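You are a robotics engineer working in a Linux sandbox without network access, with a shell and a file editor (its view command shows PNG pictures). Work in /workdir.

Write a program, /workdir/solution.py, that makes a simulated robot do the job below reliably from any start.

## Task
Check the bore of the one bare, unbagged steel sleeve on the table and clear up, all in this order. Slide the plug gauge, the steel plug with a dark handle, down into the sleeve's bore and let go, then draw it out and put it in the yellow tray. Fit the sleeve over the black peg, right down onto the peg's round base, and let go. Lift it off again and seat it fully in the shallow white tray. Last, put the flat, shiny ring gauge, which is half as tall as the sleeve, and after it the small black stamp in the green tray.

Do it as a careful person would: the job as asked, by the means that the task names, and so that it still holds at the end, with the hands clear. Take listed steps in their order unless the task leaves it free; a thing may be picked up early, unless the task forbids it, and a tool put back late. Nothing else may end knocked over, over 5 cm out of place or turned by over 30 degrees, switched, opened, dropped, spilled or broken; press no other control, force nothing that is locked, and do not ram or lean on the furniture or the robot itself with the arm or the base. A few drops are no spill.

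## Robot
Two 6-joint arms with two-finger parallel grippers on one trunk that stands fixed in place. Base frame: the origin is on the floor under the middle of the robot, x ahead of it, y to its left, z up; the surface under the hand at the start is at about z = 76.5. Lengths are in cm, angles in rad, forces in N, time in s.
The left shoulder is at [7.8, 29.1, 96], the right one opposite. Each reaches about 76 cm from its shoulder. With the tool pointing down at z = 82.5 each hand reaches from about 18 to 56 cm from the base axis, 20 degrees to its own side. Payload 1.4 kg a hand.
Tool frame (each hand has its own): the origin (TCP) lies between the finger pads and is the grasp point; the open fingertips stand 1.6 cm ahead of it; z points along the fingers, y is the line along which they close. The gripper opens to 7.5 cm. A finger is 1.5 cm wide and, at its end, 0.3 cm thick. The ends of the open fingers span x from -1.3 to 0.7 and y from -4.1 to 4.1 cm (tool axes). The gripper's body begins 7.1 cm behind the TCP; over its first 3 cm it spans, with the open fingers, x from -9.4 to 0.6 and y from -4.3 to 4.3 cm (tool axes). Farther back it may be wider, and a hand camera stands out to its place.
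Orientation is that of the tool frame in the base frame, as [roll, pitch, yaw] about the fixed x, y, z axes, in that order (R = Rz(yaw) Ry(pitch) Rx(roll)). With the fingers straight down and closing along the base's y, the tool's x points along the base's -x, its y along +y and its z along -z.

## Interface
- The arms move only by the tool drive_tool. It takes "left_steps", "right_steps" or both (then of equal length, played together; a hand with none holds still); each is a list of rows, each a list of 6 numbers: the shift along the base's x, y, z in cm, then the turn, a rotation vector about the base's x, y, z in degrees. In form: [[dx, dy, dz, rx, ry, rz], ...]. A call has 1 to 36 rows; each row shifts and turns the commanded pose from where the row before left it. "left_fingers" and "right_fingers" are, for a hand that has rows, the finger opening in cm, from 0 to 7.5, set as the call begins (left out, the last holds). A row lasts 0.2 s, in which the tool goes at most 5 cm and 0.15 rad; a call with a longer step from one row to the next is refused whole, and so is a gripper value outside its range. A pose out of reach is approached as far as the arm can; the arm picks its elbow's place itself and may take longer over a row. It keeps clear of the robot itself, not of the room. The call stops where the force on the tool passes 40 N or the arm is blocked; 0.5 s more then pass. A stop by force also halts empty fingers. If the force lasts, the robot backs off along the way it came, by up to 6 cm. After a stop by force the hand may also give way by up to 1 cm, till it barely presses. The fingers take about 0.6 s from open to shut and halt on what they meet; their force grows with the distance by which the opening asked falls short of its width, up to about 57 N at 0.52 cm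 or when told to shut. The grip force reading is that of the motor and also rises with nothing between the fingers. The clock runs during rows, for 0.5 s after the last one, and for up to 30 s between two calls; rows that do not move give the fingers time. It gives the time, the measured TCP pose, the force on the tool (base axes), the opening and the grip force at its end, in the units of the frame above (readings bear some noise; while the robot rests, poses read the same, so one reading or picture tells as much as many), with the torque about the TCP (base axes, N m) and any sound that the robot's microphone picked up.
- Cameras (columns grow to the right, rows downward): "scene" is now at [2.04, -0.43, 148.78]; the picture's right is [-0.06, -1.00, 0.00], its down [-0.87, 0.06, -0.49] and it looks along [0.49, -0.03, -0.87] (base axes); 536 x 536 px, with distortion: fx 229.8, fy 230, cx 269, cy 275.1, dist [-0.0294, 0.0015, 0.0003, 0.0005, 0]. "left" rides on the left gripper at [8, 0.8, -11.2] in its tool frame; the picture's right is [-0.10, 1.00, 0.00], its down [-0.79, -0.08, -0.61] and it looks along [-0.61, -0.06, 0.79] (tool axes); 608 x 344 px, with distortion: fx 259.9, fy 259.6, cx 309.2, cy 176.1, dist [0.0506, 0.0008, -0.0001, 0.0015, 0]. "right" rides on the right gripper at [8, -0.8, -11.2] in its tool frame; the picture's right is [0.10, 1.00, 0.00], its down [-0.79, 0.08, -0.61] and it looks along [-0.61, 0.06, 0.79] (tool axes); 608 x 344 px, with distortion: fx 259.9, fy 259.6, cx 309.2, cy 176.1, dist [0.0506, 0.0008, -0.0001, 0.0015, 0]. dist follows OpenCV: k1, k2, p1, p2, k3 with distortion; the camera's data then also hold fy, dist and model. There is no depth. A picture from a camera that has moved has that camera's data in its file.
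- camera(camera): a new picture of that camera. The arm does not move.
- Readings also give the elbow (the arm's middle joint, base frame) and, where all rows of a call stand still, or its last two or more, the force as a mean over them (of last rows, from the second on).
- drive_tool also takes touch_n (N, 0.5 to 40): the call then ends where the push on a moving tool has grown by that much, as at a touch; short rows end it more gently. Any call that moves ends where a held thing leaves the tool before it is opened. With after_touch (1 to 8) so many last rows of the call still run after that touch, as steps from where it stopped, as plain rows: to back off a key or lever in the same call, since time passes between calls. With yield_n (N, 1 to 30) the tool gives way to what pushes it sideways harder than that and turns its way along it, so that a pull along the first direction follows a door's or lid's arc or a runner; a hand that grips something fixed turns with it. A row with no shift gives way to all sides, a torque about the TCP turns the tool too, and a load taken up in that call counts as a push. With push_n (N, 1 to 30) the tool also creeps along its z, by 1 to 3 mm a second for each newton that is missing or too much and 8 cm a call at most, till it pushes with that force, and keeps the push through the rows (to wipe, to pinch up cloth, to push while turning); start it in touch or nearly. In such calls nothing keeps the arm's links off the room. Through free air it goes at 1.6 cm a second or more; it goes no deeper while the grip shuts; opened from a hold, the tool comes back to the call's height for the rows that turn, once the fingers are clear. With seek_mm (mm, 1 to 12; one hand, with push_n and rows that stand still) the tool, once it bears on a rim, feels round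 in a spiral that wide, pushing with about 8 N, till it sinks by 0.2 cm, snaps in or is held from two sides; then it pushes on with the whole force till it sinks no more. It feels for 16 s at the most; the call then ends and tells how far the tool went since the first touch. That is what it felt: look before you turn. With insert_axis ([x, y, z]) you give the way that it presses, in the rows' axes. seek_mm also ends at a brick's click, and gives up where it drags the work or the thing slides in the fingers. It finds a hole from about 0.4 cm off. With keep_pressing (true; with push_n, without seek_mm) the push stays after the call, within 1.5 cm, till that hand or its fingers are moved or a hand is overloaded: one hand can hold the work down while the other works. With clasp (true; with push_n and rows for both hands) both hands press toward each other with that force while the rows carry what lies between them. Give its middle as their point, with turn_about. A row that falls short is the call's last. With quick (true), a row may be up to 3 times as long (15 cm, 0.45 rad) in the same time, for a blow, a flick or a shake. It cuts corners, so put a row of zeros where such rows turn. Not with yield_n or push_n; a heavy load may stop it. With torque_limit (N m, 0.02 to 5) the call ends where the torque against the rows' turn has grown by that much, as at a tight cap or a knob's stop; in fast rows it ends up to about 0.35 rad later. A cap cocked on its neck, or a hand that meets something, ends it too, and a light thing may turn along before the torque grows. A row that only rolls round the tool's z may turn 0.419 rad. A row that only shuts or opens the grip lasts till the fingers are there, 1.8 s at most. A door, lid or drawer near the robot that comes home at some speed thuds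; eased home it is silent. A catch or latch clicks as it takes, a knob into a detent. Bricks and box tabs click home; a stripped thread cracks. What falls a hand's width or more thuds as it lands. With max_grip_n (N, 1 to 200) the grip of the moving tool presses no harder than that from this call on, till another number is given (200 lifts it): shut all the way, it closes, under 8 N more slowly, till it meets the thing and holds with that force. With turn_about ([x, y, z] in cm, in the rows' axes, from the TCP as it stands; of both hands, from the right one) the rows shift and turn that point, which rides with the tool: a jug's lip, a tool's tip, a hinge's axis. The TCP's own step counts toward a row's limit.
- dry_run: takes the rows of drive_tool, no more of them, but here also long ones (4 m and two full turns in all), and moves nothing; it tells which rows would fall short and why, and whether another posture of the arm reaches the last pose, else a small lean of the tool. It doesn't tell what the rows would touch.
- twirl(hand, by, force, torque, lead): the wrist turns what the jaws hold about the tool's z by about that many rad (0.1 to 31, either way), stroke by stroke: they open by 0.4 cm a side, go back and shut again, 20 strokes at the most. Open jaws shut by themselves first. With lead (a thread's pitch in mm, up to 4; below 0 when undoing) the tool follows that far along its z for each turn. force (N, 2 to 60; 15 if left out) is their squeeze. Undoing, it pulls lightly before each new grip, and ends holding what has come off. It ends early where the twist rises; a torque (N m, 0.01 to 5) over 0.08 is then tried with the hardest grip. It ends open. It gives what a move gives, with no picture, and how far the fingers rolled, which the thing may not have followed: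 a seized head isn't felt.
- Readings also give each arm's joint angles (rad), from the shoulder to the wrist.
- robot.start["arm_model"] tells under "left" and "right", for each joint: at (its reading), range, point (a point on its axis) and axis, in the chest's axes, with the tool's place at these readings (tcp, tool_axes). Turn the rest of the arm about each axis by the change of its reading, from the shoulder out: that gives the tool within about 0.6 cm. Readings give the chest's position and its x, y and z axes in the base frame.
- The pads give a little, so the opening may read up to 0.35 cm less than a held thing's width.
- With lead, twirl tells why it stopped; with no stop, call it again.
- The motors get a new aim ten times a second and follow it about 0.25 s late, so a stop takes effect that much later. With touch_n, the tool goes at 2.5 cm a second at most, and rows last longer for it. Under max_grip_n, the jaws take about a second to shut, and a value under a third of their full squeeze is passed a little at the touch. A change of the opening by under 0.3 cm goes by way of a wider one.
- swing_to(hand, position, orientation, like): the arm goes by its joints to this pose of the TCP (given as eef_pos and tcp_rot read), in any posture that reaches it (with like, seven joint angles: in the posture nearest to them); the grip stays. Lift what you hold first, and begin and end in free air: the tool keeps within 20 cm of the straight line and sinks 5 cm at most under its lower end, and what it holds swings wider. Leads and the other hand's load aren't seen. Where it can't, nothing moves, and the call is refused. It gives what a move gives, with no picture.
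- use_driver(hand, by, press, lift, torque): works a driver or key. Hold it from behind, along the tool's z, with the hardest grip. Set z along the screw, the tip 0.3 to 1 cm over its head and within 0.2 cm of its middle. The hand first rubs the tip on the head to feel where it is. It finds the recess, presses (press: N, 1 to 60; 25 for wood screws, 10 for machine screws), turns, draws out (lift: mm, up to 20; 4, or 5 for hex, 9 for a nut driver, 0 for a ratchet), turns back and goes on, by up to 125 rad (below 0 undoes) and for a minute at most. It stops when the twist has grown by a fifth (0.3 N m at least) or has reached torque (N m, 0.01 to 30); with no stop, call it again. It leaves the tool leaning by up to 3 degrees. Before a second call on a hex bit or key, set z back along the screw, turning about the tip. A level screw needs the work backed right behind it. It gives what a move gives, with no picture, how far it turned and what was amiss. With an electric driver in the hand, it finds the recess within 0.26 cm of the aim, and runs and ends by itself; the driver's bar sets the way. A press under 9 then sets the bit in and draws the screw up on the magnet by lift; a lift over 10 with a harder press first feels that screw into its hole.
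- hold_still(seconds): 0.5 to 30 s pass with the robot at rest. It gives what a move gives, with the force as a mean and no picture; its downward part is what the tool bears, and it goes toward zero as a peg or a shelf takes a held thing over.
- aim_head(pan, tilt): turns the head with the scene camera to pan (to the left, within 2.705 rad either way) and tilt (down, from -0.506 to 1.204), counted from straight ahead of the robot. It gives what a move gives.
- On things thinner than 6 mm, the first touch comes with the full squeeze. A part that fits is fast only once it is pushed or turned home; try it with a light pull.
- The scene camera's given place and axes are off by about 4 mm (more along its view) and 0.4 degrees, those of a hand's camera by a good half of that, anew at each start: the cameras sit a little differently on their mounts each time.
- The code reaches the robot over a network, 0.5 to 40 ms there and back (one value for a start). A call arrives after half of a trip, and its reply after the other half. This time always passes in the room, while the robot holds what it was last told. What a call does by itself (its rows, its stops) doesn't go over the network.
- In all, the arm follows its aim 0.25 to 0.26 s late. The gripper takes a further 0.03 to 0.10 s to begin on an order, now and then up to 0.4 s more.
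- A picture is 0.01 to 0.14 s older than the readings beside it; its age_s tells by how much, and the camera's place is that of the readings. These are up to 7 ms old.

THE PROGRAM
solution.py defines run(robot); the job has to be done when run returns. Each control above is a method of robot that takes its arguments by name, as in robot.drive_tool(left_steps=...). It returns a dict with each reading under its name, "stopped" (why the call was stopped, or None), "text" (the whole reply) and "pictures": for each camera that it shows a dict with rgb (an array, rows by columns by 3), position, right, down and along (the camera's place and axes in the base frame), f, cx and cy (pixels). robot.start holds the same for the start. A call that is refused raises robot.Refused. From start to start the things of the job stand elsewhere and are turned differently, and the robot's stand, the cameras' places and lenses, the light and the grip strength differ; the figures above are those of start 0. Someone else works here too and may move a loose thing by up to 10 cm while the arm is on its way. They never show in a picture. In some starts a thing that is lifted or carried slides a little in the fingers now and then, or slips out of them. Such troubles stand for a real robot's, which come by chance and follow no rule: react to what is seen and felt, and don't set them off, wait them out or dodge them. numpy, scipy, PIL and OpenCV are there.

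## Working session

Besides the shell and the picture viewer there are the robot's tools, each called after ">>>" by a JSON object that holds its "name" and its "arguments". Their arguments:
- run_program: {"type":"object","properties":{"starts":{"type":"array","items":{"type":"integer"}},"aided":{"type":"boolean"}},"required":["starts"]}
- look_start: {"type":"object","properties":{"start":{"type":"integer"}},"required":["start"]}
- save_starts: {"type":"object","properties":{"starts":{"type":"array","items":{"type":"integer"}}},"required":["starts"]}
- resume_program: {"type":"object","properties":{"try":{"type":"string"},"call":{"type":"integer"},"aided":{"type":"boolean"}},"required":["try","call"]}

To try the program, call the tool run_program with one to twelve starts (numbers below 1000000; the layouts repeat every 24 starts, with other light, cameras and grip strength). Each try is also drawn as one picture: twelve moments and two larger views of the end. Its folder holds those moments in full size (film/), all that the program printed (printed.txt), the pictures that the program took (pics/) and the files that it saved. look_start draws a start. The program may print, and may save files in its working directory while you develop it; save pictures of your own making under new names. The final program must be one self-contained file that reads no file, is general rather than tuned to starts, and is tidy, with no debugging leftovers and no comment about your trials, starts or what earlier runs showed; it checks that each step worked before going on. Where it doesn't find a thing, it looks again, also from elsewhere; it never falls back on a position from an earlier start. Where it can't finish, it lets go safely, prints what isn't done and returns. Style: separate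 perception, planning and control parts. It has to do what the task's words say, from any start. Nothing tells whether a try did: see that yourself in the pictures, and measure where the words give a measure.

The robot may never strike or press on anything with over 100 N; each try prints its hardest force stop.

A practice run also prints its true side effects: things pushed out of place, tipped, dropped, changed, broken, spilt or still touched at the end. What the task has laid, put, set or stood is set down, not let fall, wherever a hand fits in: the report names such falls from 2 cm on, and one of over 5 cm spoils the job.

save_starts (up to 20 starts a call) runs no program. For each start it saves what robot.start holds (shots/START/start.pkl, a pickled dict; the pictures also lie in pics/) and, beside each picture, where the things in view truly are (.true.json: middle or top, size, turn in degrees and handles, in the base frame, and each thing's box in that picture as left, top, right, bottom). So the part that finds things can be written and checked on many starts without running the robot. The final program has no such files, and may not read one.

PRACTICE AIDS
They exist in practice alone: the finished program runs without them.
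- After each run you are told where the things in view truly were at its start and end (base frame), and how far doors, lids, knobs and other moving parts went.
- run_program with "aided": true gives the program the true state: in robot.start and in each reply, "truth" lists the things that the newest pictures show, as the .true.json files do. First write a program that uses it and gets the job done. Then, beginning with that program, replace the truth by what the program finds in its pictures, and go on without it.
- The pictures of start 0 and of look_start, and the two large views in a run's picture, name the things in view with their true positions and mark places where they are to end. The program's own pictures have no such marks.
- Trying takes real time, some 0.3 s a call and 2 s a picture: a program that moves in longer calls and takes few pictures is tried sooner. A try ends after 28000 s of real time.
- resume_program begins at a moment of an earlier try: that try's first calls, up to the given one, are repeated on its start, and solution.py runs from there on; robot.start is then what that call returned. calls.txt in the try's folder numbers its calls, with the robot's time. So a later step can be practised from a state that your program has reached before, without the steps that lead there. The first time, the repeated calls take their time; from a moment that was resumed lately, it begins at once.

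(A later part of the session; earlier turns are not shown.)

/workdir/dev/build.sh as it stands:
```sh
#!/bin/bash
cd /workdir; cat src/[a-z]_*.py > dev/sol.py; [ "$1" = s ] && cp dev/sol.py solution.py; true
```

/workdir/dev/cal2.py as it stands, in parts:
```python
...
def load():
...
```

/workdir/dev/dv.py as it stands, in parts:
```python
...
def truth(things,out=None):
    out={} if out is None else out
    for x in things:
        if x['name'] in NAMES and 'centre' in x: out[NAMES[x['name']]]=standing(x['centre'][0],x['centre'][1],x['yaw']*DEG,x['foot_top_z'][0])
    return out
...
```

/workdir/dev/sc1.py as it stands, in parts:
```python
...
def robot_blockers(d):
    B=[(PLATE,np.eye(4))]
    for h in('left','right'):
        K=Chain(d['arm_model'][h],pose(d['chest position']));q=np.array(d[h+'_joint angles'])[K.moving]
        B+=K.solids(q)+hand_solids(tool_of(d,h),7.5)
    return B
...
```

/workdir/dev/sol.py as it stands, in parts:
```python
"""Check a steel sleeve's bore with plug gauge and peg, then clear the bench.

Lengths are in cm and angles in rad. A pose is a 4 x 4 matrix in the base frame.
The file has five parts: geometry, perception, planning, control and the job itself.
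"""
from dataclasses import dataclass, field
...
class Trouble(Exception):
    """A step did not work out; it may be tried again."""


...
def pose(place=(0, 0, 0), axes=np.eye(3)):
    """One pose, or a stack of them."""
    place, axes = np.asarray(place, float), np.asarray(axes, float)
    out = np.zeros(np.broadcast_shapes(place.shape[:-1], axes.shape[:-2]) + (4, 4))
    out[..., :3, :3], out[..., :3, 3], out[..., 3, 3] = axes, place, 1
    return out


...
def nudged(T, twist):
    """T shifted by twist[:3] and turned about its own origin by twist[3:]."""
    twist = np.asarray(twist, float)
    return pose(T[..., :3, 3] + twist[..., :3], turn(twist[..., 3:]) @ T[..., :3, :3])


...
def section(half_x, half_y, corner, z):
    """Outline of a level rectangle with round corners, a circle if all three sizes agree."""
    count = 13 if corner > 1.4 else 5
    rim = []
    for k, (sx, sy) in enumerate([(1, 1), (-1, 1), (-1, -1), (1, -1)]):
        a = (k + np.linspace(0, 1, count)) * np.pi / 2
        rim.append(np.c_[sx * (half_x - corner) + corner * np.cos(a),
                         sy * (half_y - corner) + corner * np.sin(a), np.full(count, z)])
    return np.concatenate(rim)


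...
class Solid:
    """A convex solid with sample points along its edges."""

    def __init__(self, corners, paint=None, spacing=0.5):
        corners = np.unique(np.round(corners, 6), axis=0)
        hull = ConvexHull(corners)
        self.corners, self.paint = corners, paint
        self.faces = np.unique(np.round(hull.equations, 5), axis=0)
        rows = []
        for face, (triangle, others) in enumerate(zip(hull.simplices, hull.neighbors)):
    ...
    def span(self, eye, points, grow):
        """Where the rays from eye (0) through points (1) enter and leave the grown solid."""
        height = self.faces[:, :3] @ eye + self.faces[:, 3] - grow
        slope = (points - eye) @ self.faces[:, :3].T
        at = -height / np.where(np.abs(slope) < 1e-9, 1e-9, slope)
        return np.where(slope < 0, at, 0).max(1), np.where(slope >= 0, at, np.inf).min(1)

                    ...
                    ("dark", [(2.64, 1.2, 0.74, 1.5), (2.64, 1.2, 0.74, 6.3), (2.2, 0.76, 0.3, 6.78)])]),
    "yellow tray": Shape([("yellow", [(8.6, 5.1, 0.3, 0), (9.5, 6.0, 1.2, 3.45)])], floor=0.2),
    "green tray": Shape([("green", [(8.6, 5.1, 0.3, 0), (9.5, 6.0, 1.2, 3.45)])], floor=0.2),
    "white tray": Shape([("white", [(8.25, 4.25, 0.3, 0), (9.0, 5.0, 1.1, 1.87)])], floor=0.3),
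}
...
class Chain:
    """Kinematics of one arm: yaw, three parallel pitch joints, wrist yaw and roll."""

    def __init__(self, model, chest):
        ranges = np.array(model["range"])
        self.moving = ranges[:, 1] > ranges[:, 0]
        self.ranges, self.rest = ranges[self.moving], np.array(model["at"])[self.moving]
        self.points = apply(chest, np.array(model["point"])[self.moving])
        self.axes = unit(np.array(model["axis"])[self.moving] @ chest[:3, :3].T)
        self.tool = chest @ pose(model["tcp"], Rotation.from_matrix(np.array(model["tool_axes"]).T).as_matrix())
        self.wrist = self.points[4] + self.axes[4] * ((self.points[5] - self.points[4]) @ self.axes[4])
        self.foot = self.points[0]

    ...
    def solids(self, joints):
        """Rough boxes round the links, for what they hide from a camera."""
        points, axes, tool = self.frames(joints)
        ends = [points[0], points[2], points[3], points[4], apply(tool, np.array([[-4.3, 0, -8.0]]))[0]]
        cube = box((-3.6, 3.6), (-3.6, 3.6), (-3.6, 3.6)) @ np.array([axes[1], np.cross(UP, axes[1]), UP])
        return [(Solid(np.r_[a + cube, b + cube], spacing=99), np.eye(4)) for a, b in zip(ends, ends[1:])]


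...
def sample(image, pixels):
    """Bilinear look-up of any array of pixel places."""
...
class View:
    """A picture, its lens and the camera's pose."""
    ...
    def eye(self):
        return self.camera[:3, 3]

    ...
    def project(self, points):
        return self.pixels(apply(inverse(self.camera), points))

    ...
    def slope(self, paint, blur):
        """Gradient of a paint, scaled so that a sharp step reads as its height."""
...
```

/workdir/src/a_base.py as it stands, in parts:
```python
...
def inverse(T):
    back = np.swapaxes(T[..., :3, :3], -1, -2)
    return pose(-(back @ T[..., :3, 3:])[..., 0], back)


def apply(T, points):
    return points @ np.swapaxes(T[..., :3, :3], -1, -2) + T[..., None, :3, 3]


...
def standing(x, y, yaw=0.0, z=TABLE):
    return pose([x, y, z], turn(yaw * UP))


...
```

View /workdir/view/a.png

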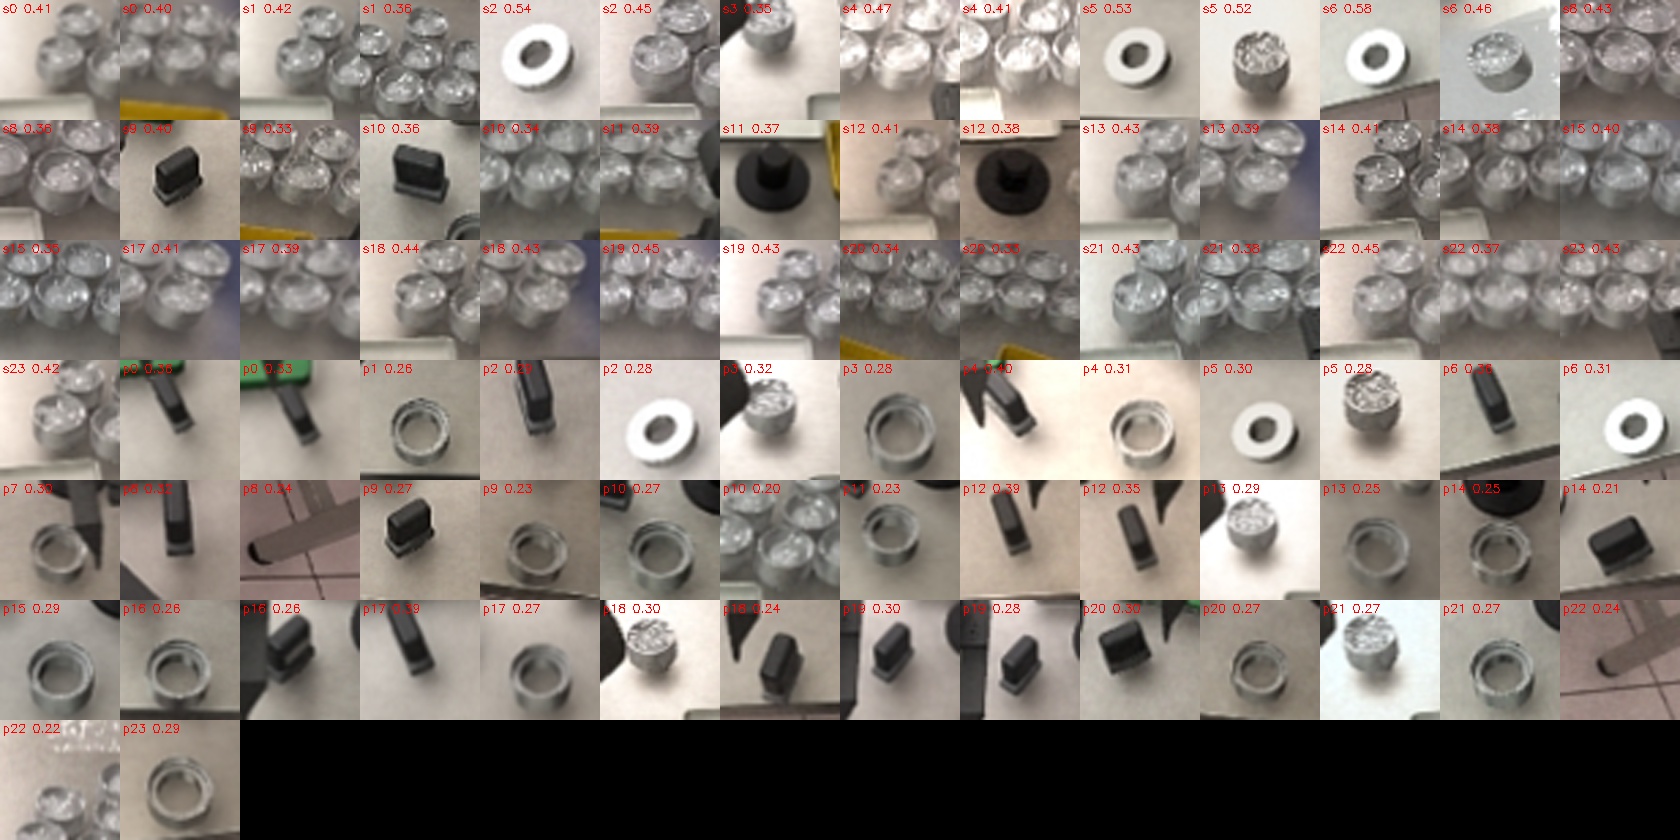

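```bash
cd /workdir; cat > dev/sc4.py <<'E'
from dv import *
import glob,sc1
R={}
for f in glob.glob('dev/sc1_*.pkl'): R.update(pickle.load(open(f,'rb')))
def circ(r,z,a=np.linspace(0,2*np.pi,24,endpoint=False)): return np.c_[r*np.cos(a),r*np.sin(a),z+0*a]
def feat(v,c):
    T=standing(*c[:2]);e=apply(inverse(T),v.eye[None])[0];az=np.arctan2(e[1],e[0]);g=lambda p:sample(v.paint['steel'],v.project(apply(T,p)))
    far=az+np.pi+np.linspace(-1.3,1.3,12)
    rim=g(circ(3.1,3.3));wall=g(circ(2.3,1.3,far));mid=np.r_[circ(.5,2.2),circ(1.1,2.2)];out=np.median(g(circ(6,0)))
    sl=np.linalg.norm(sample(v.slope('steel',.7),v.project(apply(T,mid))),axis=1);so=np.linalg.norm(sample(v.slope('steel',.7),v.project(apply(T,circ(6.5,1.5)))),axis=1)
    return np.r_[c[3]*100,100*(rim.mean()-wall.mean())/out,100*(g(mid).mean()-out)/out,100*(g(mid).mean()-rim.mean())/out,100*sl.mean()/out,100*so.mean()/out,100*(wall.mean()-out)/out]
A=[];B=[]
for s in range(24):
    C,T,tr=R[s,'sleeve'];d=pickle.load(open(f'shots/{s}/start.pkl','rb'));v=View(d['pictures']['scene']);TT=truth(json.load(open(f'shots/{s}/pics/000_scene.true.json'))['things'])
    A.append(feat(v,tr));B+=[feat(v,c) for c in C if c[4]>.7 and all(np.linalg.norm(c[:2]-t[:2,3])>5 for t in TT.values())]
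print(np.percentile(A,[0,5,50,95,100],axis=0).round());print(len(B));print(np.percentile(B,[0,5,50,95,100],axis=0).round())
E
python3 dev/sc4.py
```

```text
[[ 40.  19. -43. -32.   8.   2. -55.]
 [ 41.  22. -40. -29.   8.   3. -50.]
 [ 48.  32. -27. -23.  10.   8. -38.]
 [ 58.  42. -21. -16.  13.  12. -23.]
 [ 58.  47. -18. -15.  15.  17. -21.]]
60
[[ 33. -32. -50. -24.  10.   3. -45.]
 [ 34. -24. -25.  -5.  12.   7. -30.]
 [ 39. -13.  56.  32.  19.  27.  39.]
 [ 45.   7.  74.  44.  28.  38.  54.]
 [ 52.  21.  77.  47.  33.  41.  59.]]
```

```bash
cd /workdir; cat > src/a_base.py <<'E'
"""Check a steel sleeve's bore with plug gauge and peg, then clear the bench.

Lengths are in cm and angles in rad. A pose is a 4 x 4 matrix in the base frame.
The file has five parts: geometry, perception, planning, control and the job itself.
"""
from dataclasses import dataclass

import cv2
import numpy as np
from scipy.spatial import ConvexHull
from scipy.spatial.transform import Rotation

TABLE = 76.5
UP = np.array([0.0, 0.0, 1.0])
DEG = np.pi / 180
OPEN = 7.5
HANDS = ("left", "right")


class Trouble(Exception):
    """A step did not work out; it may be tried again."""


# ======================================================================================
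# Geometry
# ======================================================================================

def unit(v):
    return v / np.maximum(np.linalg.norm(v, axis=-1, keepdims=True), 1e-12)


def turn(rotvec):
    rotvec = np.asarray(rotvec, float)
    return Rotation.from_rotvec(rotvec.reshape(-1, 3)).as_matrix().reshape(rotvec.shape + (3,))


def spin(axis, angles):
    return turn(np.multiply.outer(angles, axis))


def rotvec_of(matrix):
    return Rotation.from_matrix(matrix.reshape(-1, 3, 3)).as_rotvec().reshape(matrix.shape[:-1])


def angle_about(u, v, axis):
    return np.arctan2(np.cross(u, v) @ axis, (u * v).sum(-1) - (u @ axis) * (v @ axis))


def wrap(angle):
    return (angle + np.pi) % (2 * np.pi) - np.pi


def pose(place=(0, 0, 0), axes=np.eye(3)):
    """One pose, or a stack of them."""
    place, axes = np.asarray(place, float), np.asarray(axes, float)
    out = np.zeros(np.broadcast_shapes(place.shape[:-1], axes.shape[:-2]) + (4, 4))
    out[..., :3, :3], out[..., :3, 3], out[..., 3, 3] = axes, place, 1
    return out


def inverse(T):
    back = np.swapaxes(T[..., :3, :3], -1, -2)
    return pose(-(back @ T[..., :3, 3:])[..., 0], back)


def apply(T, points):
    return points @ np.swapaxes(T[..., :3, :3], -1, -2) + T[..., None, :3, 3]


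def nudged(T, twist):
    """T shifted by twist[:3] and turned about its own origin by twist[3:]."""
    twist = np.asarray(twist, float)
    return pose(T[..., :3, 3] + twist[..., :3], turn(twist[..., 3:]) @ T[..., :3, :3])


def twist_between(start, end):
    swing = rotvec_of(end[..., :3, :3] @ np.swapaxes(start[..., :3, :3], -1, -2))
    return np.concatenate([end[..., :3, 3] - start[..., :3, 3], swing], -1)


def raised(T, height):
    return pose(T[..., :3, 3] + np.multiply.outer(height, UP), T[..., :3, :3])


def standing(x, y, yaw=0.0, z=TABLE):
    return pose([x, y, z], spin(UP, yaw))


def lean_of(T):
    return np.arccos(np.clip(T[..., 2, 2], -1, 1))


def uprighted(T):
    """T turned the shortest way till its z points up."""
    return pose(T[:3, 3], turn(unit(np.cross(T[:3, 2], UP)) * lean_of(T)) @ T[:3, :3])


def apart(a, b):
    """Level distance between two poses."""
    return np.linalg.norm(a[..., :2, 3] - b[..., :2, 3], axis=-1)


def box(xs, ys, zs):
    return np.array([[x, y, z] for x in xs for y in ys for z in zs], float)


def arc(radius, z, start=-np.pi, end=np.pi, count=12):
    a = start + (end - start) * (np.arange(count) + 0.5) / count
    return np.c_[radius * np.cos(a), radius * np.sin(a), np.full(count, z)]


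def section(half_x, half_y, corner, z):
    """Outline of a level rectangle with round corners, a circle if all three sizes agree."""
    count = 13 if corner > 1.4 else 5
    rim = []
    for k, (sx, sy) in enumerate([(1, 1), (-1, 1), (-1, -1), (1, -1)]):
        a = (k + np.linspace(0, 1, count)) * np.pi / 2
        rim.append(np.c_[sx * (half_x - corner) + corner * np.cos(a),
                         sy * (half_y - corner) + corner * np.sin(a), np.full(count, z)])
    return np.concatenate(rim)


def disc(radius, z):
    return radius, radius, radius, z


class Solid:
    """A convex solid with sample points along its edges."""

    def __init__(self, corners, paint=None, spacing=0.5):
        corners = np.unique(np.round(corners, 6), axis=0)
        hull = ConvexHull(corners)
        self.corners, self.paint = corners, paint
        self.faces = np.unique(np.round(hull.equations, 5), axis=0)
        rows = []
        for face, (triangle, others) in enumerate(zip(hull.simplices, hull.neighbors)):
            for k, other in enumerate(others):
                one, two = hull.equations[face, :3], hull.equations[other, :3]
                if other < face or one @ two > 0.99999:
                    continue
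                a, b = corners[np.delete(triangle, k)]
                count = max(1, round(np.linalg.norm(b - a) / spacing))
                rows += [[a + (b - a) * (i + 0.5) / count, unit(b - a), one, two] for i in range(count)]
        self.points, self.tangents, self.side_a, self.side_b = np.array(rows).transpose(1, 0, 2)
        self.sharp = (self.side_a * self.side_b).sum(1) < np.cos(50 * DEG)

    def span(self, eye, points, grow):
        """Where the rays from eye (0) through points (1) enter and leave the grown solid."""
        height = self.faces[:, :3] @ eye + self.faces[:, 3] - grow
        slope = (points - eye) @ self.faces[:, :3].T
        at = -height / np.where(np.abs(slope) < 1e-9, 1e-9, slope)
        return np.where(slope < 0, at, 0).max(1), np.where(slope >= 0, at, np.inf).min(1)

    def hides(self, eye, points, grow):
        enter, leave = self.span(eye, points, grow)
        return (enter < leave) & (enter < 1)

    def meets(self, eye, points, grow):
        enter, leave = self.span(eye, points, grow)
        return enter < leave

    def gap(self, points):
        return (points @ self.faces[:, :3].T + self.faces[:, 3]).max(-1)


class Shape:
    """A thing made of stacked convex parts; the origin is the middle of its foot.

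    parts: (paint, sections) each, a section being (half x, half y, corner radius, z).
    rings: (radius, z) of the edges that show through the mouth of its bore, the mouth first.
    shading: points that look lighter and points that look darker, seen from the side of +x.
    floor: height of the inner floor if it is a tray.
    """

    def __init__(self, parts, rings=(), shading=None, floor=None):
        self.parts = [np.array(sections, float) for _, sections in parts]
        self.solids = [Solid(np.concatenate([section(*s) for s in sections]), paint, 0.8 if floor else 0.5)
                       for paint, sections in parts]
        self.rings, self.shading, self.floor = rings, shading, floor
        sections = np.concatenate(self.parts)
        self.half, self.height = sections[:, :2].max(0), sections[:, 3].max()
        self.round = self.half[0] == self.half[1]
        self.hull = np.concatenate([section(*s)[::2] for s in sections])

    def gap(self, points):
        """About how far points in its own axes are from it; of a tray, from its wall."""
        x, y, z = np.moveaxis(points, -1, 0)
        gaps = []
        for sections in self.parts:
            half_x, half_y, corner = (np.interp(z, sections[:, 3], sections[:, k]) for k in range(3))
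            dx, dy = np.abs(x) - half_x + corner, np.abs(y) - half_y + corner
            side = np.hypot(np.maximum(dx, 0), np.maximum(dy, 0)) + np.minimum(np.maximum(dx, dy), 0) - corner
            side = np.abs(side + 0.1) - 0.1 if self.floor else side
            gaps.append(np.maximum(side, np.maximum(z - sections[-1, 3], sections[0, 3] - z)))
        return np.min(gaps, axis=0)


SHAPES = {
    "peg": Shape([("dark", [disc(4.97, 0), disc(4.97, 1.1)]),
                  ("dark", [disc(2.22, 1.1), disc(2.22, 4.97), disc(1.8, 5.8)])]),
    "yellow tray": Shape([("yellow", [(8.6, 5.1, 0.3, 0), (9.5, 6.0, 1.2, 3.45)])], floor=0.2),
    "green tray": Shape([("green", [(8.6, 5.1, 0.3, 0), (9.5, 6.0, 1.2, 3.45)])], floor=0.2),
    "white tray": Shape([("grey", [(8.25, 4.25, 0.3, 0), (9.0, 5.0, 1.1, 1.87)])], floor=0.3),
    "stamp": Shape([("dark", [(2.78, 1.35, 0.2, 0), (2.78, 1.35, 0.2, 1.5)]),
                    ("dark", [(2.64, 1.2, 0.74, 1.5), (2.64, 1.2, 0.74, 6.3), (2.2, 0.76, 0.3, 6.78)])]),
    "sleeve": Shape([("grey", [disc(3.38, 0), disc(3.38, 3.3), disc(3.28, 3.42)])],
                    rings=[(3.28, 3.42), (2.32, 2.15)],
                    shading=(arc(3.1, 3.3), np.r_[arc(2.3, 1.3, 1.85, 4.45), arc(0.8, 2.2, count=6)])),
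    "ring": Shape([("grey", [disc(3.1, 0), disc(3.1, 1.83)])], rings=[(1.46, 1.83)],
                  shading=(arc(2.3, 1.83), arc(1.46, 1.0, 2.1, 4.2))),
    "plug": Shape([("grey", [disc(2.22, 0), disc(2.29, 0.3), disc(2.29, 2.6)]),
                   ("dark", [disc(1.05, 2.9), disc(1.05, 10.85)])],
                  shading=(arc(1.75, 2.6, -2.0, 2.0), box([0], [0], np.linspace(5, 10, 8)))),
}

# One finger in tool axes, with y counted outward from its pad.
FINGER_TIP = np.array([[0.5, 0, 1.45], [0.5, 0.25, 1.45], [-0.8, 0, 1.4], [-0.8, 0.25, 1.4],
                       [0.5, 0, -1.0], [0.5, 0.8, -1.0], [-3.1, 0, -1.0], [-3.1, 0.8, -1.0]])
FINGER_ROOT = np.array([[0.5, 0, -1.0], [0.5, 0.8, -1.0], [-3.1, 0, -1.0], [-3.1, 0.8, -1.0],
                        [0.5, 2.5, -5.3], [-7.3, 2.5, -5.3], [0.5, 0, -7.1], [0.5, 2.6, -7.1],
                        [-9.1, 0, -7.1], [-9.1, 2.6, -7.1]])
FINGERS = {side: [Solid(part * [1, side, 1], "dark", 0.3) for part in (FINGER_TIP, FINGER_ROOT)] for side in (-1, 1)}
PALM = Solid(box((-9.4, 0.6), (-5.2, 5.2), (-12.0, -6.3)), spacing=1.0)
LENS = Solid(box((6.3, 10.0), (-2.3, 2.3), (-13.2, -9.7)), spacing=1.0)
PLATE = Solid(box((-7.0, 16.5), (-40.5, 40.5), (86.5, 89.5)), spacing=99)


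def hand_solids(tool, opening):
    """The gripper and its camera as (solid, pose) pairs."""
    fingers = [(solid, tool @ pose([0, side * opening / 2, 0])) for side in FINGERS for solid in FINGERS[side]]
    return fingers + [(PALM, tool), (LENS, tool)]


class Chain:
    """Kinematics of one arm: yaw, three parallel pitch joints, wrist yaw and roll."""

    def __init__(self, model, chest):
        ranges = np.array(model["range"])
        moving = ranges[:, 1] > ranges[:, 0]
        self.ranges, self.rest = ranges[moving], np.array(model["at"])[moving]
        self.points = apply(chest, np.array(model["point"])[moving])
        self.axes = unit(np.array(model["axis"])[moving] @ chest[:3, :3].T)
        self.tool = chest @ pose(model["tcp"], Rotation.from_matrix(np.array(model["tool_axes"]).T).as_matrix())
        self.wrist = self.points[4] + self.axes[4] * ((self.points[5] - self.points[4]) @ self.axes[4])
        self.foot = self.points[0]

    def links(self, joints):
        """How each link has moved from the model's posture."""
        moves = [np.eye(4)]
        for k, (point, axis) in enumerate(zip(self.points, self.axes)):
            R = spin(axis, joints[..., k] - self.rest[k])
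            moves.append(moves[-1] @ pose(point - R @ point, R))
        return moves[1:]

    def tool_at(self, joints):
        return self.links(joints)[-1] @ self.tool

    def solve(self, tools):
        """Joint angles for tool poses, and the length that the arm has to spare there."""
        P, A = self.points, self.axes
        moved = tools.reshape(-1, 4, 4) @ inverse(self.tool)
        wrist = apply(moved, self.wrist[None])[:, 0]
        swing = angle_about(self.wrist - P[0], wrist - P[0], A[0])
        back = spin(A[0], -swing)
        rest, wrist = back @ moved[:, :3, :3], P[0] + (back @ (wrist - P[0])[..., None])[..., 0]
        roll_axis = rest @ A[5]
        sense = np.sign(np.cross(A[4], A[5]) @ A[1])
        yaw = sense * (np.arcsin(np.clip(roll_axis @ A[1], -1, 1)) - np.arcsin(A[5] @ A[1]))
        pitch = angle_about(spin(A[4], yaw) @ A[5], roll_axis, A[1])
        roll = rotvec_of(np.swapaxes(spin(A[1], pitch) @ spin(A[4], yaw), 1, 2) @ rest) @ A[5]
        span = wrist + spin(A[1], pitch) @ (P[3] - self.wrist) - P[1]
        upper, fore = P[2] - P[1], P[3] - P[2]
        a, b, c = np.linalg.norm(upper), np.linalg.norm(fore), np.linalg.norm(span, axis=1)
        bend = angle_about(upper, fore, A[2])
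        elbow = np.sign(bend) * np.arccos(np.clip((c * c - a * a - b * b) / (2 * a * b), -1, 1)) - bend
        shoulder = angle_about(upper + spin(A[2], elbow) @ fore, span, A[1])
        joints = self.rest + np.c_[swing, shoulder, elbow, pitch - shoulder - elbow, yaw, roll]
        middle, stack = self.ranges.mean(1), tools.shape[:-2]
        return (middle + wrap(joints - middle)).reshape(stack + (6,)), (a + b - c).reshape(stack)

    def room(self, joints):
        """The least angle to a joint's limit."""
        return np.minimum(joints - self.ranges[:, 0], self.ranges[:, 1] - joints).min(-1)

    def solids(self, joints):
        """Rough boxes round the links, for what they hide from a camera."""
        links = self.links(joints)
        ends = [apply(links[k], self.points[k][None])[0] for k in (0, 2, 3, 4)]
        ends.append(apply(links[5] @ self.tool, np.array([[-4.3, 0, -8.0]]))[0])
        across = links[0][:3, :3] @ self.axes[1]
        cube = box(*[(-3.6, 3.6)] * 3) @ np.array([across, np.cross(UP, across), UP])
        return [(Solid(np.r_[a + cube, b + cube], spacing=99), np.eye(4)) for a, b in zip(ends, ends[1:])]
E
cat > src/b_view.py <<'E'


# ======================================================================================
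# Perception: edges of known shapes in one picture
# ======================================================================================

CONTRAST = {"grey": 10.0, "dark": 25.0, "yellow": 25.0, "green": 12.0}
BLURS = np.array([0.7, 1.0, 1.5, 2.2, 3.2, 4.5, 6.0])


def sample(image, pixels):
    """Bilinear look-up of any array of pixel places."""
    flat = pixels.reshape(-1, 2).astype(np.float32)
    count = len(flat)
    flat = np.concatenate([flat, np.zeros((1024 - count % 1024, 2), np.float32)]).reshape(-1, 1024, 2)
    values = cv2.remap(image, flat, None, cv2.INTER_LINEAR, borderMode=cv2.BORDER_CONSTANT)
    return values.reshape((-1,) + image.shape[2:])[:count].reshape(pixels.shape[:-1] + image.shape[2:])


def camera_pose(picture):
    axes = np.array([picture["right"], picture["down"], picture["along"]], float).T
    return pose(picture["position"], Rotation.from_matrix(axes).as_matrix())


class View:
    """A picture, its lens, the camera's given and estimated poses, and the robot's parts in the way."""

    def __init__(self, source, picture):
        self.source, self.lens = source, picture
        self.camera = self.given = camera_pose(picture)
        self.size = np.array(picture["rgb"].shape[1::-1])
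        red, green, blue = cv2.split(picture["rgb"].astype(np.float32))
        grey = (red + green + blue) / 3
        self.paint = {"grey": grey, "dark": -grey, "yellow": np.minimum(red, green) - blue,
                      "green": green - np.maximum(red, blue)}
        self.arms, self.slopes = [], {}

    @property
    def eye(self):
        return self.camera[:3, 3]

    def scale(self, point):
        """Pixels to the centimetre at a point."""
        return self.lens["f"] / np.linalg.norm(point - self.eye)

    def pixels(self, seen):
        """Pixels of points given in camera axes."""
        depth = np.maximum(seen[..., 2], 0.5)
        x, y = np.clip(seen[..., 0] / depth, -2, 2), np.clip(seen[..., 1] / depth, -2, 2)
        k1, k2, p1, p2, k3 = self.lens.get("dist", np.zeros(5))
        r2 = x * x + y * y
        gain = 1 + r2 * (k1 + r2 * (k2 + r2 * k3))
        u = x * gain + 2 * p1 * x * y + p2 * (r2 + 2 * x * x)
        v = y * gain + p1 * (r2 + 2 * y * y) + 2 * p2 * x * y
        return np.stack([self.lens["f"] * u + self.lens["cx"],
                         self.lens.get("fy", self.lens["f"]) * v + self.lens["cy"]], -1)

    def project(self, points):
        return self.pixels(apply(inverse(self.camera), points))

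    def shows(self, points, blockers=()):
        """Which points lie in the frame and clear of the blockers' (solid, pose) pairs."""
        seen = apply(inverse(self.camera), points)
        at = self.pixels(seen)
        keep = (seen[:, 2] > 3) & (at > 3).all(1) & (at < self.size - 4).all(1)
        for solid, place in blockers:
            if keep.any():
                back, margin = inverse(place), min(2.5 / self.scale(place[:3, 3]), 0.5)
                keep[keep] = ~solid.hides(apply(back, self.eye[None])[0], apply(back, points[keep]), margin)
        return keep

    def slope(self, paint, blur):
        """Gradient of a paint, scaled so that a sharp step reads as its height."""
        blur = BLURS[np.abs(BLURS - blur).argmin()]
        if (paint, blur) not in self.slopes:
            smooth = cv2.GaussianBlur(self.paint[paint], (0, 0), blur)
            gain = np.sqrt(2 * np.pi * (blur ** 2 + 1)) / 8
            self.slopes[paint, blur] = cv2.merge([cv2.Sobel(smooth, -1, 1, 0, scale=gain),
                                                  cv2.Sobel(smooth, -1, 0, 1, scale=gain)])
        return self.slopes[paint, blur]


@dataclass
class Contour:
    """Visible edge points of a thing in its own axes, with their outward normals in the picture.

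    share is the part of its edges that is neither hidden nor outside the frame.
    """
    points: np.ndarray
    normals: np.ndarray
    paints: np.ndarray
    share: float

    def __len__(self):
        return len(self.points)

    def gradients(self, view, pixels, blur):
        """The picture's step across and along each edge, in units of its paint's contrast.

        The points run along the last axis but one. Steel may be lighter or darker than what
        is behind it; the other paints must fall off outward.
        """
        across, along = np.zeros((2,) + pixels.shape[:-1], np.float32)
        for paint in np.unique(self.paints):
            which = self.paints == paint
            slope = sample(view.slope(paint, blur), pixels[..., which, :]) / CONTRAST[paint]
            nx, ny = self.normals[which].T
            step = -(slope[..., 0] * nx + slope[..., 1] * ny)
            across[..., which] = np.abs(step) if paint == "grey" else step
            along[..., which] = np.abs(slope[..., 0] * ny - slope[..., 1] * nx)
        return across, along

    def agreement(self, view, pixels, blur):
        """Per point, up to 1: has the picture an edge of the right way there?"""
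        across, along = self.gradients(view, pixels, blur)
        return np.maximum((across - along) / (np.abs(across) + along + 1), -0.2)

    def nearest_edges(self, view, pixels, reach):
        """Distance along each normal to the likeliest edge nearby, and how far to trust it."""
        steps = np.arange(-reach - 0.5, reach + 0.51, 0.5)
        across, along = self.gradients(view, pixels + steps[:, None, None] * self.normals, 0.7)
        strength = across * (across > 0.8 * along)
        before, middle, after = strength[:-2], strength[1:-1], strength[2:]
        peaks = np.where((middle >= before) & (middle > after) & (before > 0) & (after > 0), middle, 0)
        best = (np.sqrt(peaks) * np.exp(-0.5 * (steps[1:-1, None] / (0.7 * reach)) ** 2)).argmax(0)
        low, top, high, found = (a[best, np.arange(len(best))] for a in (before, middle, after, peaks))
        offset = steps[1:-1][best] + 0.25 * (high - low) / np.maximum(2 * top - low - high, 1e-6)
        return np.where(found > 0, offset, 0), found ** 2 / (found ** 2 + 1)


def ring_edges(rings, eye):
    """Edges inside a bore that show through its mouth."""
    for radius, z in rings:
        mouth, top = rings[0]
        points, outward = arc(radius, z, count=40), arc(1, 0, count=40)
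        exits = points + (eye - points) * (top - z) / max(eye[2] - z, 1e-3)
        seen = (np.linalg.norm(exits[:, :2], axis=1) < mouth + (0.01 if z == top else -0.12)) & (eye[2] > top)
        yield points[seen], np.cross(UP, outward[seen]), outward[seen], np.full(seen.sum(), "grey")


def solid_edges(solid, others, eye):
    """Outline of a solid, for steel also its front creases, where its thing leaves them in sight."""
    sight = eye - solid.points
    front_a, front_b = (solid.side_a * sight).sum(1) > 0, (solid.side_b * sight).sum(1) > 0
    seen = (front_a != front_b) | (front_a & front_b & solid.sharp & (solid.paint == "grey"))
    for other in others:
        test = other.meets if other.paint == solid.paint else other.hides
        seen[seen] = ~test(eye, solid.points[seen], 0.02)
    outward = solid.side_a[seen] + solid.side_b[seen]
    return solid.points[seen], solid.tangents[seen], outward, np.full(seen.sum(), solid.paint)


def contour_of(view, solids, rings, at, blockers=()):
    """What the view should show of solids at a pose."""
    eye = apply(inverse(at), view.eye[None])[0]
    edges = [solid_edges(solid, [s for s in solids if s is not solid], eye) for solid in solids]
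    points, tangents, outward, paints = map(np.concatenate, zip(*edges, *ring_edges(rings, eye)))
    keep = view.shows(apply(at, points), blockers)
    here, ahead, out = (view.project(apply(at, (points + 0.02 * step)[keep])) for step in (0, tangents, outward))
    normals = unit(ahead - here)[:, ::-1] * [1, -1]
    normals *= np.where((normals * (out - here)).sum(1) < 0, -1, 1)[:, None]
    return Contour(points[keep], normals, paints[keep], keep.sum() / max(len(keep), 1))


def shading_of(view, shape, places, blockers=()):
    """From 0 to 1 for each pose: is the thing lighter and darker where it should be?"""
    if shape.shading is None:
        return np.ones(len(places))
    eye = apply(inverse(places[0]), view.eye[None])[0]
    facing = places @ pose(axes=spin(UP, np.arctan2(eye[1], eye[0])))
    levels = []
    for points in shape.shading:
        points = points[view.shows(apply(facing[0], points), blockers)]
        if len(points) < 3:
            return np.full(len(places), 0.8)
        levels.append(sample(view.paint["grey"], view.project(apply(facing, points))).mean(1))
    return np.clip((1 - levels[1] / np.maximum(levels[0], 1)) / 0.15, 0, 1)


def scan(view, shape, rest, spots, step, blockers, count=5):
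    """The likeliest poses of a thing that rests in a given way on one of the spots."""
    turns = [0.0] if shape.round and lean_of(rest) % np.pi < 0.1 else \
        np.arange(0, np.pi if lean_of(rest) < 0.1 else 2 * np.pi, min(1.5 * step / shape.half[0], 0.35))
    tiles = np.floor(spots / (0.14 * (view.eye[2] - TABLE) + 1))
    scores, places = [np.zeros(0)], [np.zeros((0, 4, 4))]
    for tile in np.unique(tiles, axis=0):
        inside = spots[(tiles == tile).all(1)]
        inside = np.r_[inside.mean(0)[None], inside]
        for angle in turns:
            stack = pose(np.c_[inside, np.full(len(inside), TABLE)], spin(UP, angle)) @ rest
            contour = contour_of(view, shape.solids, shape.rings, stack[0])
            if contour.share > 0.4:
                pixels = view.project(apply(stack, contour.points))
                score = contour.agreement(view, pixels, 0.55 * step * view.scale(stack[0, :3, 3])).mean(1)
                scores.append(score * (0.5 + 0.5 * shading_of(view, shape, stack)))
                places.append(stack)
    scores, places, best = np.concatenate(scores), np.concatenate(places), []
    while len(best) < count and scores.max(initial=0) > 0.1:
        place = places[scores.argmax()]
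        scores[apart(places, place) < 2.5] = 0
        if contour_of(view, shape.solids, shape.rings, place, blockers).share > 0.4:
            best.append(place)
    return best
E
cat > src/c_world.py <<'E'


# ======================================================================================
# Perception: one joint estimate of the arms, the cameras and the things
# ======================================================================================

def spread_of(shift, swing):
    return np.r_[np.broadcast_to(shift, 3), np.broadcast_to(swing, 3)]


SLACK = spread_of(0.13, 0.35 * DEG)
SEEN = 0.28
FOUND = {"peg": 0.36, "yellow tray": 0.42, "green tray": 0.42, "white tray": 0.5,
         "stamp": 0.42, "sleeve": 0.34, "ring": 0.48, "plug": 0.28}


class Estimate:
    """A Gaussian over named blocks of numbers."""
    STEP = 1e-4

    def __init__(self):
        self.mean, self.cov, self.slots = np.zeros(0), np.zeros((0, 0)), {}

    def fade(self, key, spread, keep=0.0):
        """Let a block forget: wholly, so that it is zero with that spread, or but for a part."""
        if key not in self.slots:
            self.slots[key] = slice(len(self.mean), len(self.mean) + len(spread))
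            self.mean, self.cov = np.pad(self.mean, (0, len(spread))), np.pad(self.cov, (0, len(spread)))
        slot = self.slots[key]
        self.mean[slot] *= keep
        self.cov[slot] *= keep
        self.cov[:, slot] *= keep
        self.loosen(key, spread * np.sqrt(1 - keep ** 2))

    def loosen(self, key, spread):
        self.cov[self.slots[key], self.slots[key]] += np.diag(np.square(spread))

    def probes(self, state):
        """The state itself, then the state with each number changed a little."""
        return state + self.STEP * np.eye(len(state) + 1, len(state), -1)

    def updated(self, state, slope, miss, weight):
        """Mean and covariance after measurements that miss by so much at this state."""
        info = slope.T @ (slope * weight[:, None])
        cov = np.linalg.solve(np.eye(len(state)) + self.cov @ info, self.cov)
        return self.mean + cov @ slope.T @ (weight * (miss + slope @ (state - self.mean))), (cov + cov.T) / 2


@dataclass
class Thing:
    """Where a thing is kept: its pose in its host's axes (a hand, another thing or none)."""
    host: str
    anchor: np.ndarray
    missing: bool = False


class World:
    """What is known of the arms and the things.

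    An arm's true pose differs from its reading by joint offsets, a shift of its base and
    some slack that changes as it moves; these are estimated along with the things' poses.
    """

    def __init__(self, start):
        chest = pose(start["chest position"], np.array(start["chest axes"]).T)
        self.chains = {hand: Chain(start["arm_model"][hand], chest) for hand in HANDS}
        self.reading, self.opening, self.looked_from = {}, {}, {}
        self.things, self.refuted = {}, []
        self.estimate, self.random = Estimate(), np.random.default_rng(0)
        self.read(start)
        self.mounts = {hand: inverse(self.reading[hand]) @ camera_pose(start["pictures"][hand]) for hand in HANDS}
        self.estimate.fade("scene", spread_of([0.3, 0.3, 0.5], 0.35 * DEG))
        for name in SHAPES:
            self.estimate.fade(name, np.zeros(6))
        for hand in HANDS:
            self.estimate.fade((hand, "offsets"), np.full(6, 2.2 * DEG))
            self.estimate.fade((hand, "base"), np.full(3, 2.5))
            self.estimate.fade((hand, "slack"), SLACK)
            self.estimate.fade((hand, "mount"), spread_of(0.25, 0.3 * DEG))
            self.looked_from[hand] = self.joints(hand)
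            probes = self.estimate.probes(self.estimate.mean)
            tips = self.tool(hand, probes)[:, :3, 3]
            slope = (tips[1:] - tips[0]).T / Estimate.STEP
            self.estimate.mean, self.estimate.cov = self.estimate.updated(probes[0], slope, np.zeros(3), np.ones(3))

    def read(self, reply):
        for hand in HANDS:
            axes = Rotation.from_euler("xyz", reply[f"{hand}_tcp_rot"]).as_matrix()
            self.reading[hand] = pose(reply[f"{hand}_eef_pos"], axes)
            self.opening[hand] = float(reply[f"{hand}_opening"])

    # Poses, for the best estimate or for a stack of states.

    def part(self, key, states):
        return (self.estimate.mean if states is None else states)[..., self.estimate.slots[key]]

    def joints(self, hand):
        return self.chains[hand].solve(self.reading[hand])[0]

    def tool(self, hand, states=None, joints=None):
        """The tool's true pose, now or when the joints read as given."""
        joints = self.joints(hand) if joints is None else joints
        tool = self.chains[hand].tool_at(joints + self.part((hand, "offsets"), states))
        return pose(self.part((hand, "base"), states)) @ nudged(tool, self.part((hand, "slack"), states))

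    def joints_for(self, hand, tools):
        """The joint readings that give true tool poses, and the length to spare."""
        tools = nudged(pose(-self.part((hand, "base"), None)) @ tools, -self.part((hand, "slack"), None))
        joints, spare = self.chains[hand].solve(tools)
        return joints - self.part((hand, "offsets"), None), spare

    def place(self, name, states=None):
        if name in HANDS:
            return self.tool(name, states)
        thing = self.things[name]
        own = nudged(thing.anchor, self.part(name, states))
        return own if thing.host is None else self.place(thing.host, states) @ own

    def camera(self, view, states=None):
        if view.source == "scene":
            return view.given @ nudged(np.eye(4), self.part("scene", states))
        mount = nudged(self.mounts[view.source], self.part((view.source, "mount"), states))
        return self.tool(view.source, states) @ mount

    def put(self, name, place, spread, host=None):
        """Note anew where a thing is."""
        anchor = place if host is None else inverse(self.place(host)) @ place
        self.things[name] = Thing(host, anchor)
        self.estimate.fade(name, spread)

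    def load(self, hand):
        return next((name for name, thing in self.things.items() if thing.host == hand), None)

    def play(self, name, shift):
        """The spread of a thing's twist if it may have shifted by so much."""
        shape, thing = SHAPES[name], self.things[name]
        if thing.host in HANDS:
            return np.array([1, 0.2, 1, 0.05, 0.2, 0.05]) * shift
        turning = 0 if shape.round and lean_of(thing.anchor) < 0.1 else 1 / shape.half[0]
        return np.array([1, 1, 0.02, 0, 0, turning]) * shift

    # Matching the estimate with a picture.

    def blockers(self, view, name, state=None):
        """The solids that may hide a thing."""
        solids = [(PLATE, np.eye(4))] + view.arms
        for hand in HANDS if view.source == "scene" else [view.source]:
            solids += hand_solids(self.tool(hand, state), self.opening[hand])[:6 if view.source == "scene" else 5]
        for other, thing in self.things.items():
            if other != name and not thing.missing and not SHAPES[other].floor:
                solids += [(solid, self.place(other, state)) for solid in SHAPES[other].solids]
        return solids

    def contour(self, view, name, state):
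        view.camera, shape = self.camera(view, state), SHAPES[name]
        return contour_of(view, shape.solids, shape.rings, self.place(name, state), self.blockers(view, name, state))

    def score(self, view, name, state):
        """How well the picture bears out a thing's pose, and the share of it that is in sight."""
        contour, place = self.contour(view, name, state), self.place(name, state)
        if len(contour) < 10:
            return 0.0, 0.0
        blur = 0.7 if view.source == "scene" else 1.0
        edges = contour.agreement(view, view.project(apply(place, contour.points)), blur).mean()
        shading = shading_of(view, SHAPES[name], place[None], self.blockers(view, name, state))[0]
        return edges * (0.5 + 0.5 * shading), contour.share

    def climb(self, view, names, state, basis, count):
        """Cross-entropy search for the state that best fits the edges; basis rows are one sigma long."""
        middle, cov = np.zeros(len(basis)), np.eye(len(basis))
        for stage in range(7):
            offsets = self.random.multivariate_normal(middle, cov, count if stage == 0 else max(count // 4, 120))
            states = state + offsets @ basis
            back, tracks = inverse(self.camera(view, states)), []
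            for name in names:
                contour = self.contour(view, name, state + middle @ basis)
                if len(contour) >= 10:
                    tracks.append((contour, view.pixels(apply(back @ self.place(name, states), contour.points))))
            if not tracks:
                break
            scatter = np.median(np.concatenate([pixels.std(0).max(1) for _, pixels in tracks]))
            scores = sum(c.agreement(view, pixels, 0.5 * scatter).sum(1) for c, pixels in tracks)
            best = offsets[np.argsort(-scores)[:14]]
            middle, cov = best.mean(0), 1.2 * np.cov(best.T) + 0.06 * cov
            if scatter < 1.2:
                break
        return state + middle @ basis

    def shifts(self, name, shift):
        """A search basis that moves one thing alone."""
        basis = np.zeros((6, len(self.estimate.mean)))
        basis[:, self.estimate.slots[name]] = np.diag(self.play(name, shift))
        return basis

    def lock_on(self, view, names):
        """Search the camera's pose, as far as it is in doubt."""
        state, cov = self.estimate.mean, self.estimate.cov
        cameras = self.camera(view, self.estimate.probes(state))
        slope = twist_between(cameras[0], cameras[1:]).T / Estimate.STEP
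        doubt = slope @ cov @ slope.T
        basis = 1.3 * np.linalg.solve(np.linalg.cholesky(doubt), slope @ cov)
        return self.climb(view, names, state, basis, 2500 if doubt[3:, 3:].trace() > (1.5 * DEG) ** 2 else 400)

    def fit(self, view, names, state):
        """Update the estimate from the edges of things, and of the empty fingers."""
        hand = view.source
        for reach in (3, 2, 2) if hand in HANDS else (1.5, 1.5):
            probes = self.estimate.probes(state)
            back = inverse(self.camera(view, probes))
            tracks = [(self.contour(view, name, state), self.place(name, probes), 1.0 if SHAPES[name].floor else 0.5, reach)
                      for name in names]
            if hand in HANDS and not self.load(hand):
                for side, solids in FINGERS.items():
                    places = self.tool(hand, probes) @ pose([0, side * self.opening[hand] / 2, 0])
                    contour = contour_of(view, solids, (), places[0], [(FINGER_MASK, places[0])])
                    tracks.append((contour, places, 1.0, reach ** 2 - 1))
            rows = []
            for contour, places, noise, far in tracks:
                if len(contour) >= 6:
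                    pixels = view.pixels(apply(back @ places, contour.points))
                    miss, trust = contour.nearest_edges(view, pixels[0], far)
                    weight = trust / (1 + (2.5 * miss / far) ** 2)
                    weight *= min(1.0, 16 / max(weight.sum(), 1)) / noise ** 2
                    rows.append((((pixels[1:] - pixels[0]) * contour.normals).sum(-1).T / Estimate.STEP, miss, weight))
            if not rows:
                return
            state, cov = self.estimate.updated(state, *map(np.concatenate, zip(*rows)))
        self.estimate.mean, self.estimate.cov = state, cov
        view.camera = self.camera(view)

    def observe(self, source, picture):
        """Take in a picture. Returns its view and the names of the things that it bears out."""
        view = View(source, picture)
        if source == "scene":
            view.arms = [solid for hand in HANDS for solid in self.chains[hand].solids(self.joints(hand))]
        else:
            self.reading[source] = view.given @ inverse(self.mounts[source])
            travel = np.abs(self.joints(source) - self.looked_from[source]).sum()
            self.estimate.fade((source, "slack"), SLACK, np.exp(-0.03 - travel))
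            self.estimate.loosen((source, "offsets"), np.full(6, 0.08 * DEG * np.sqrt(travel)))
            self.looked_from[source] = self.joints(source)
        names = [name for name, thing in self.things.items() if thing.host not in HANDS or thing.host == source]
        for name in names:
            self.estimate.loosen(name, self.play(name, 0.02))
        state = self.lock_on(view, [name for name in names if name != self.load(source) and not self.things[name].missing])
        seen = []
        for name in names:
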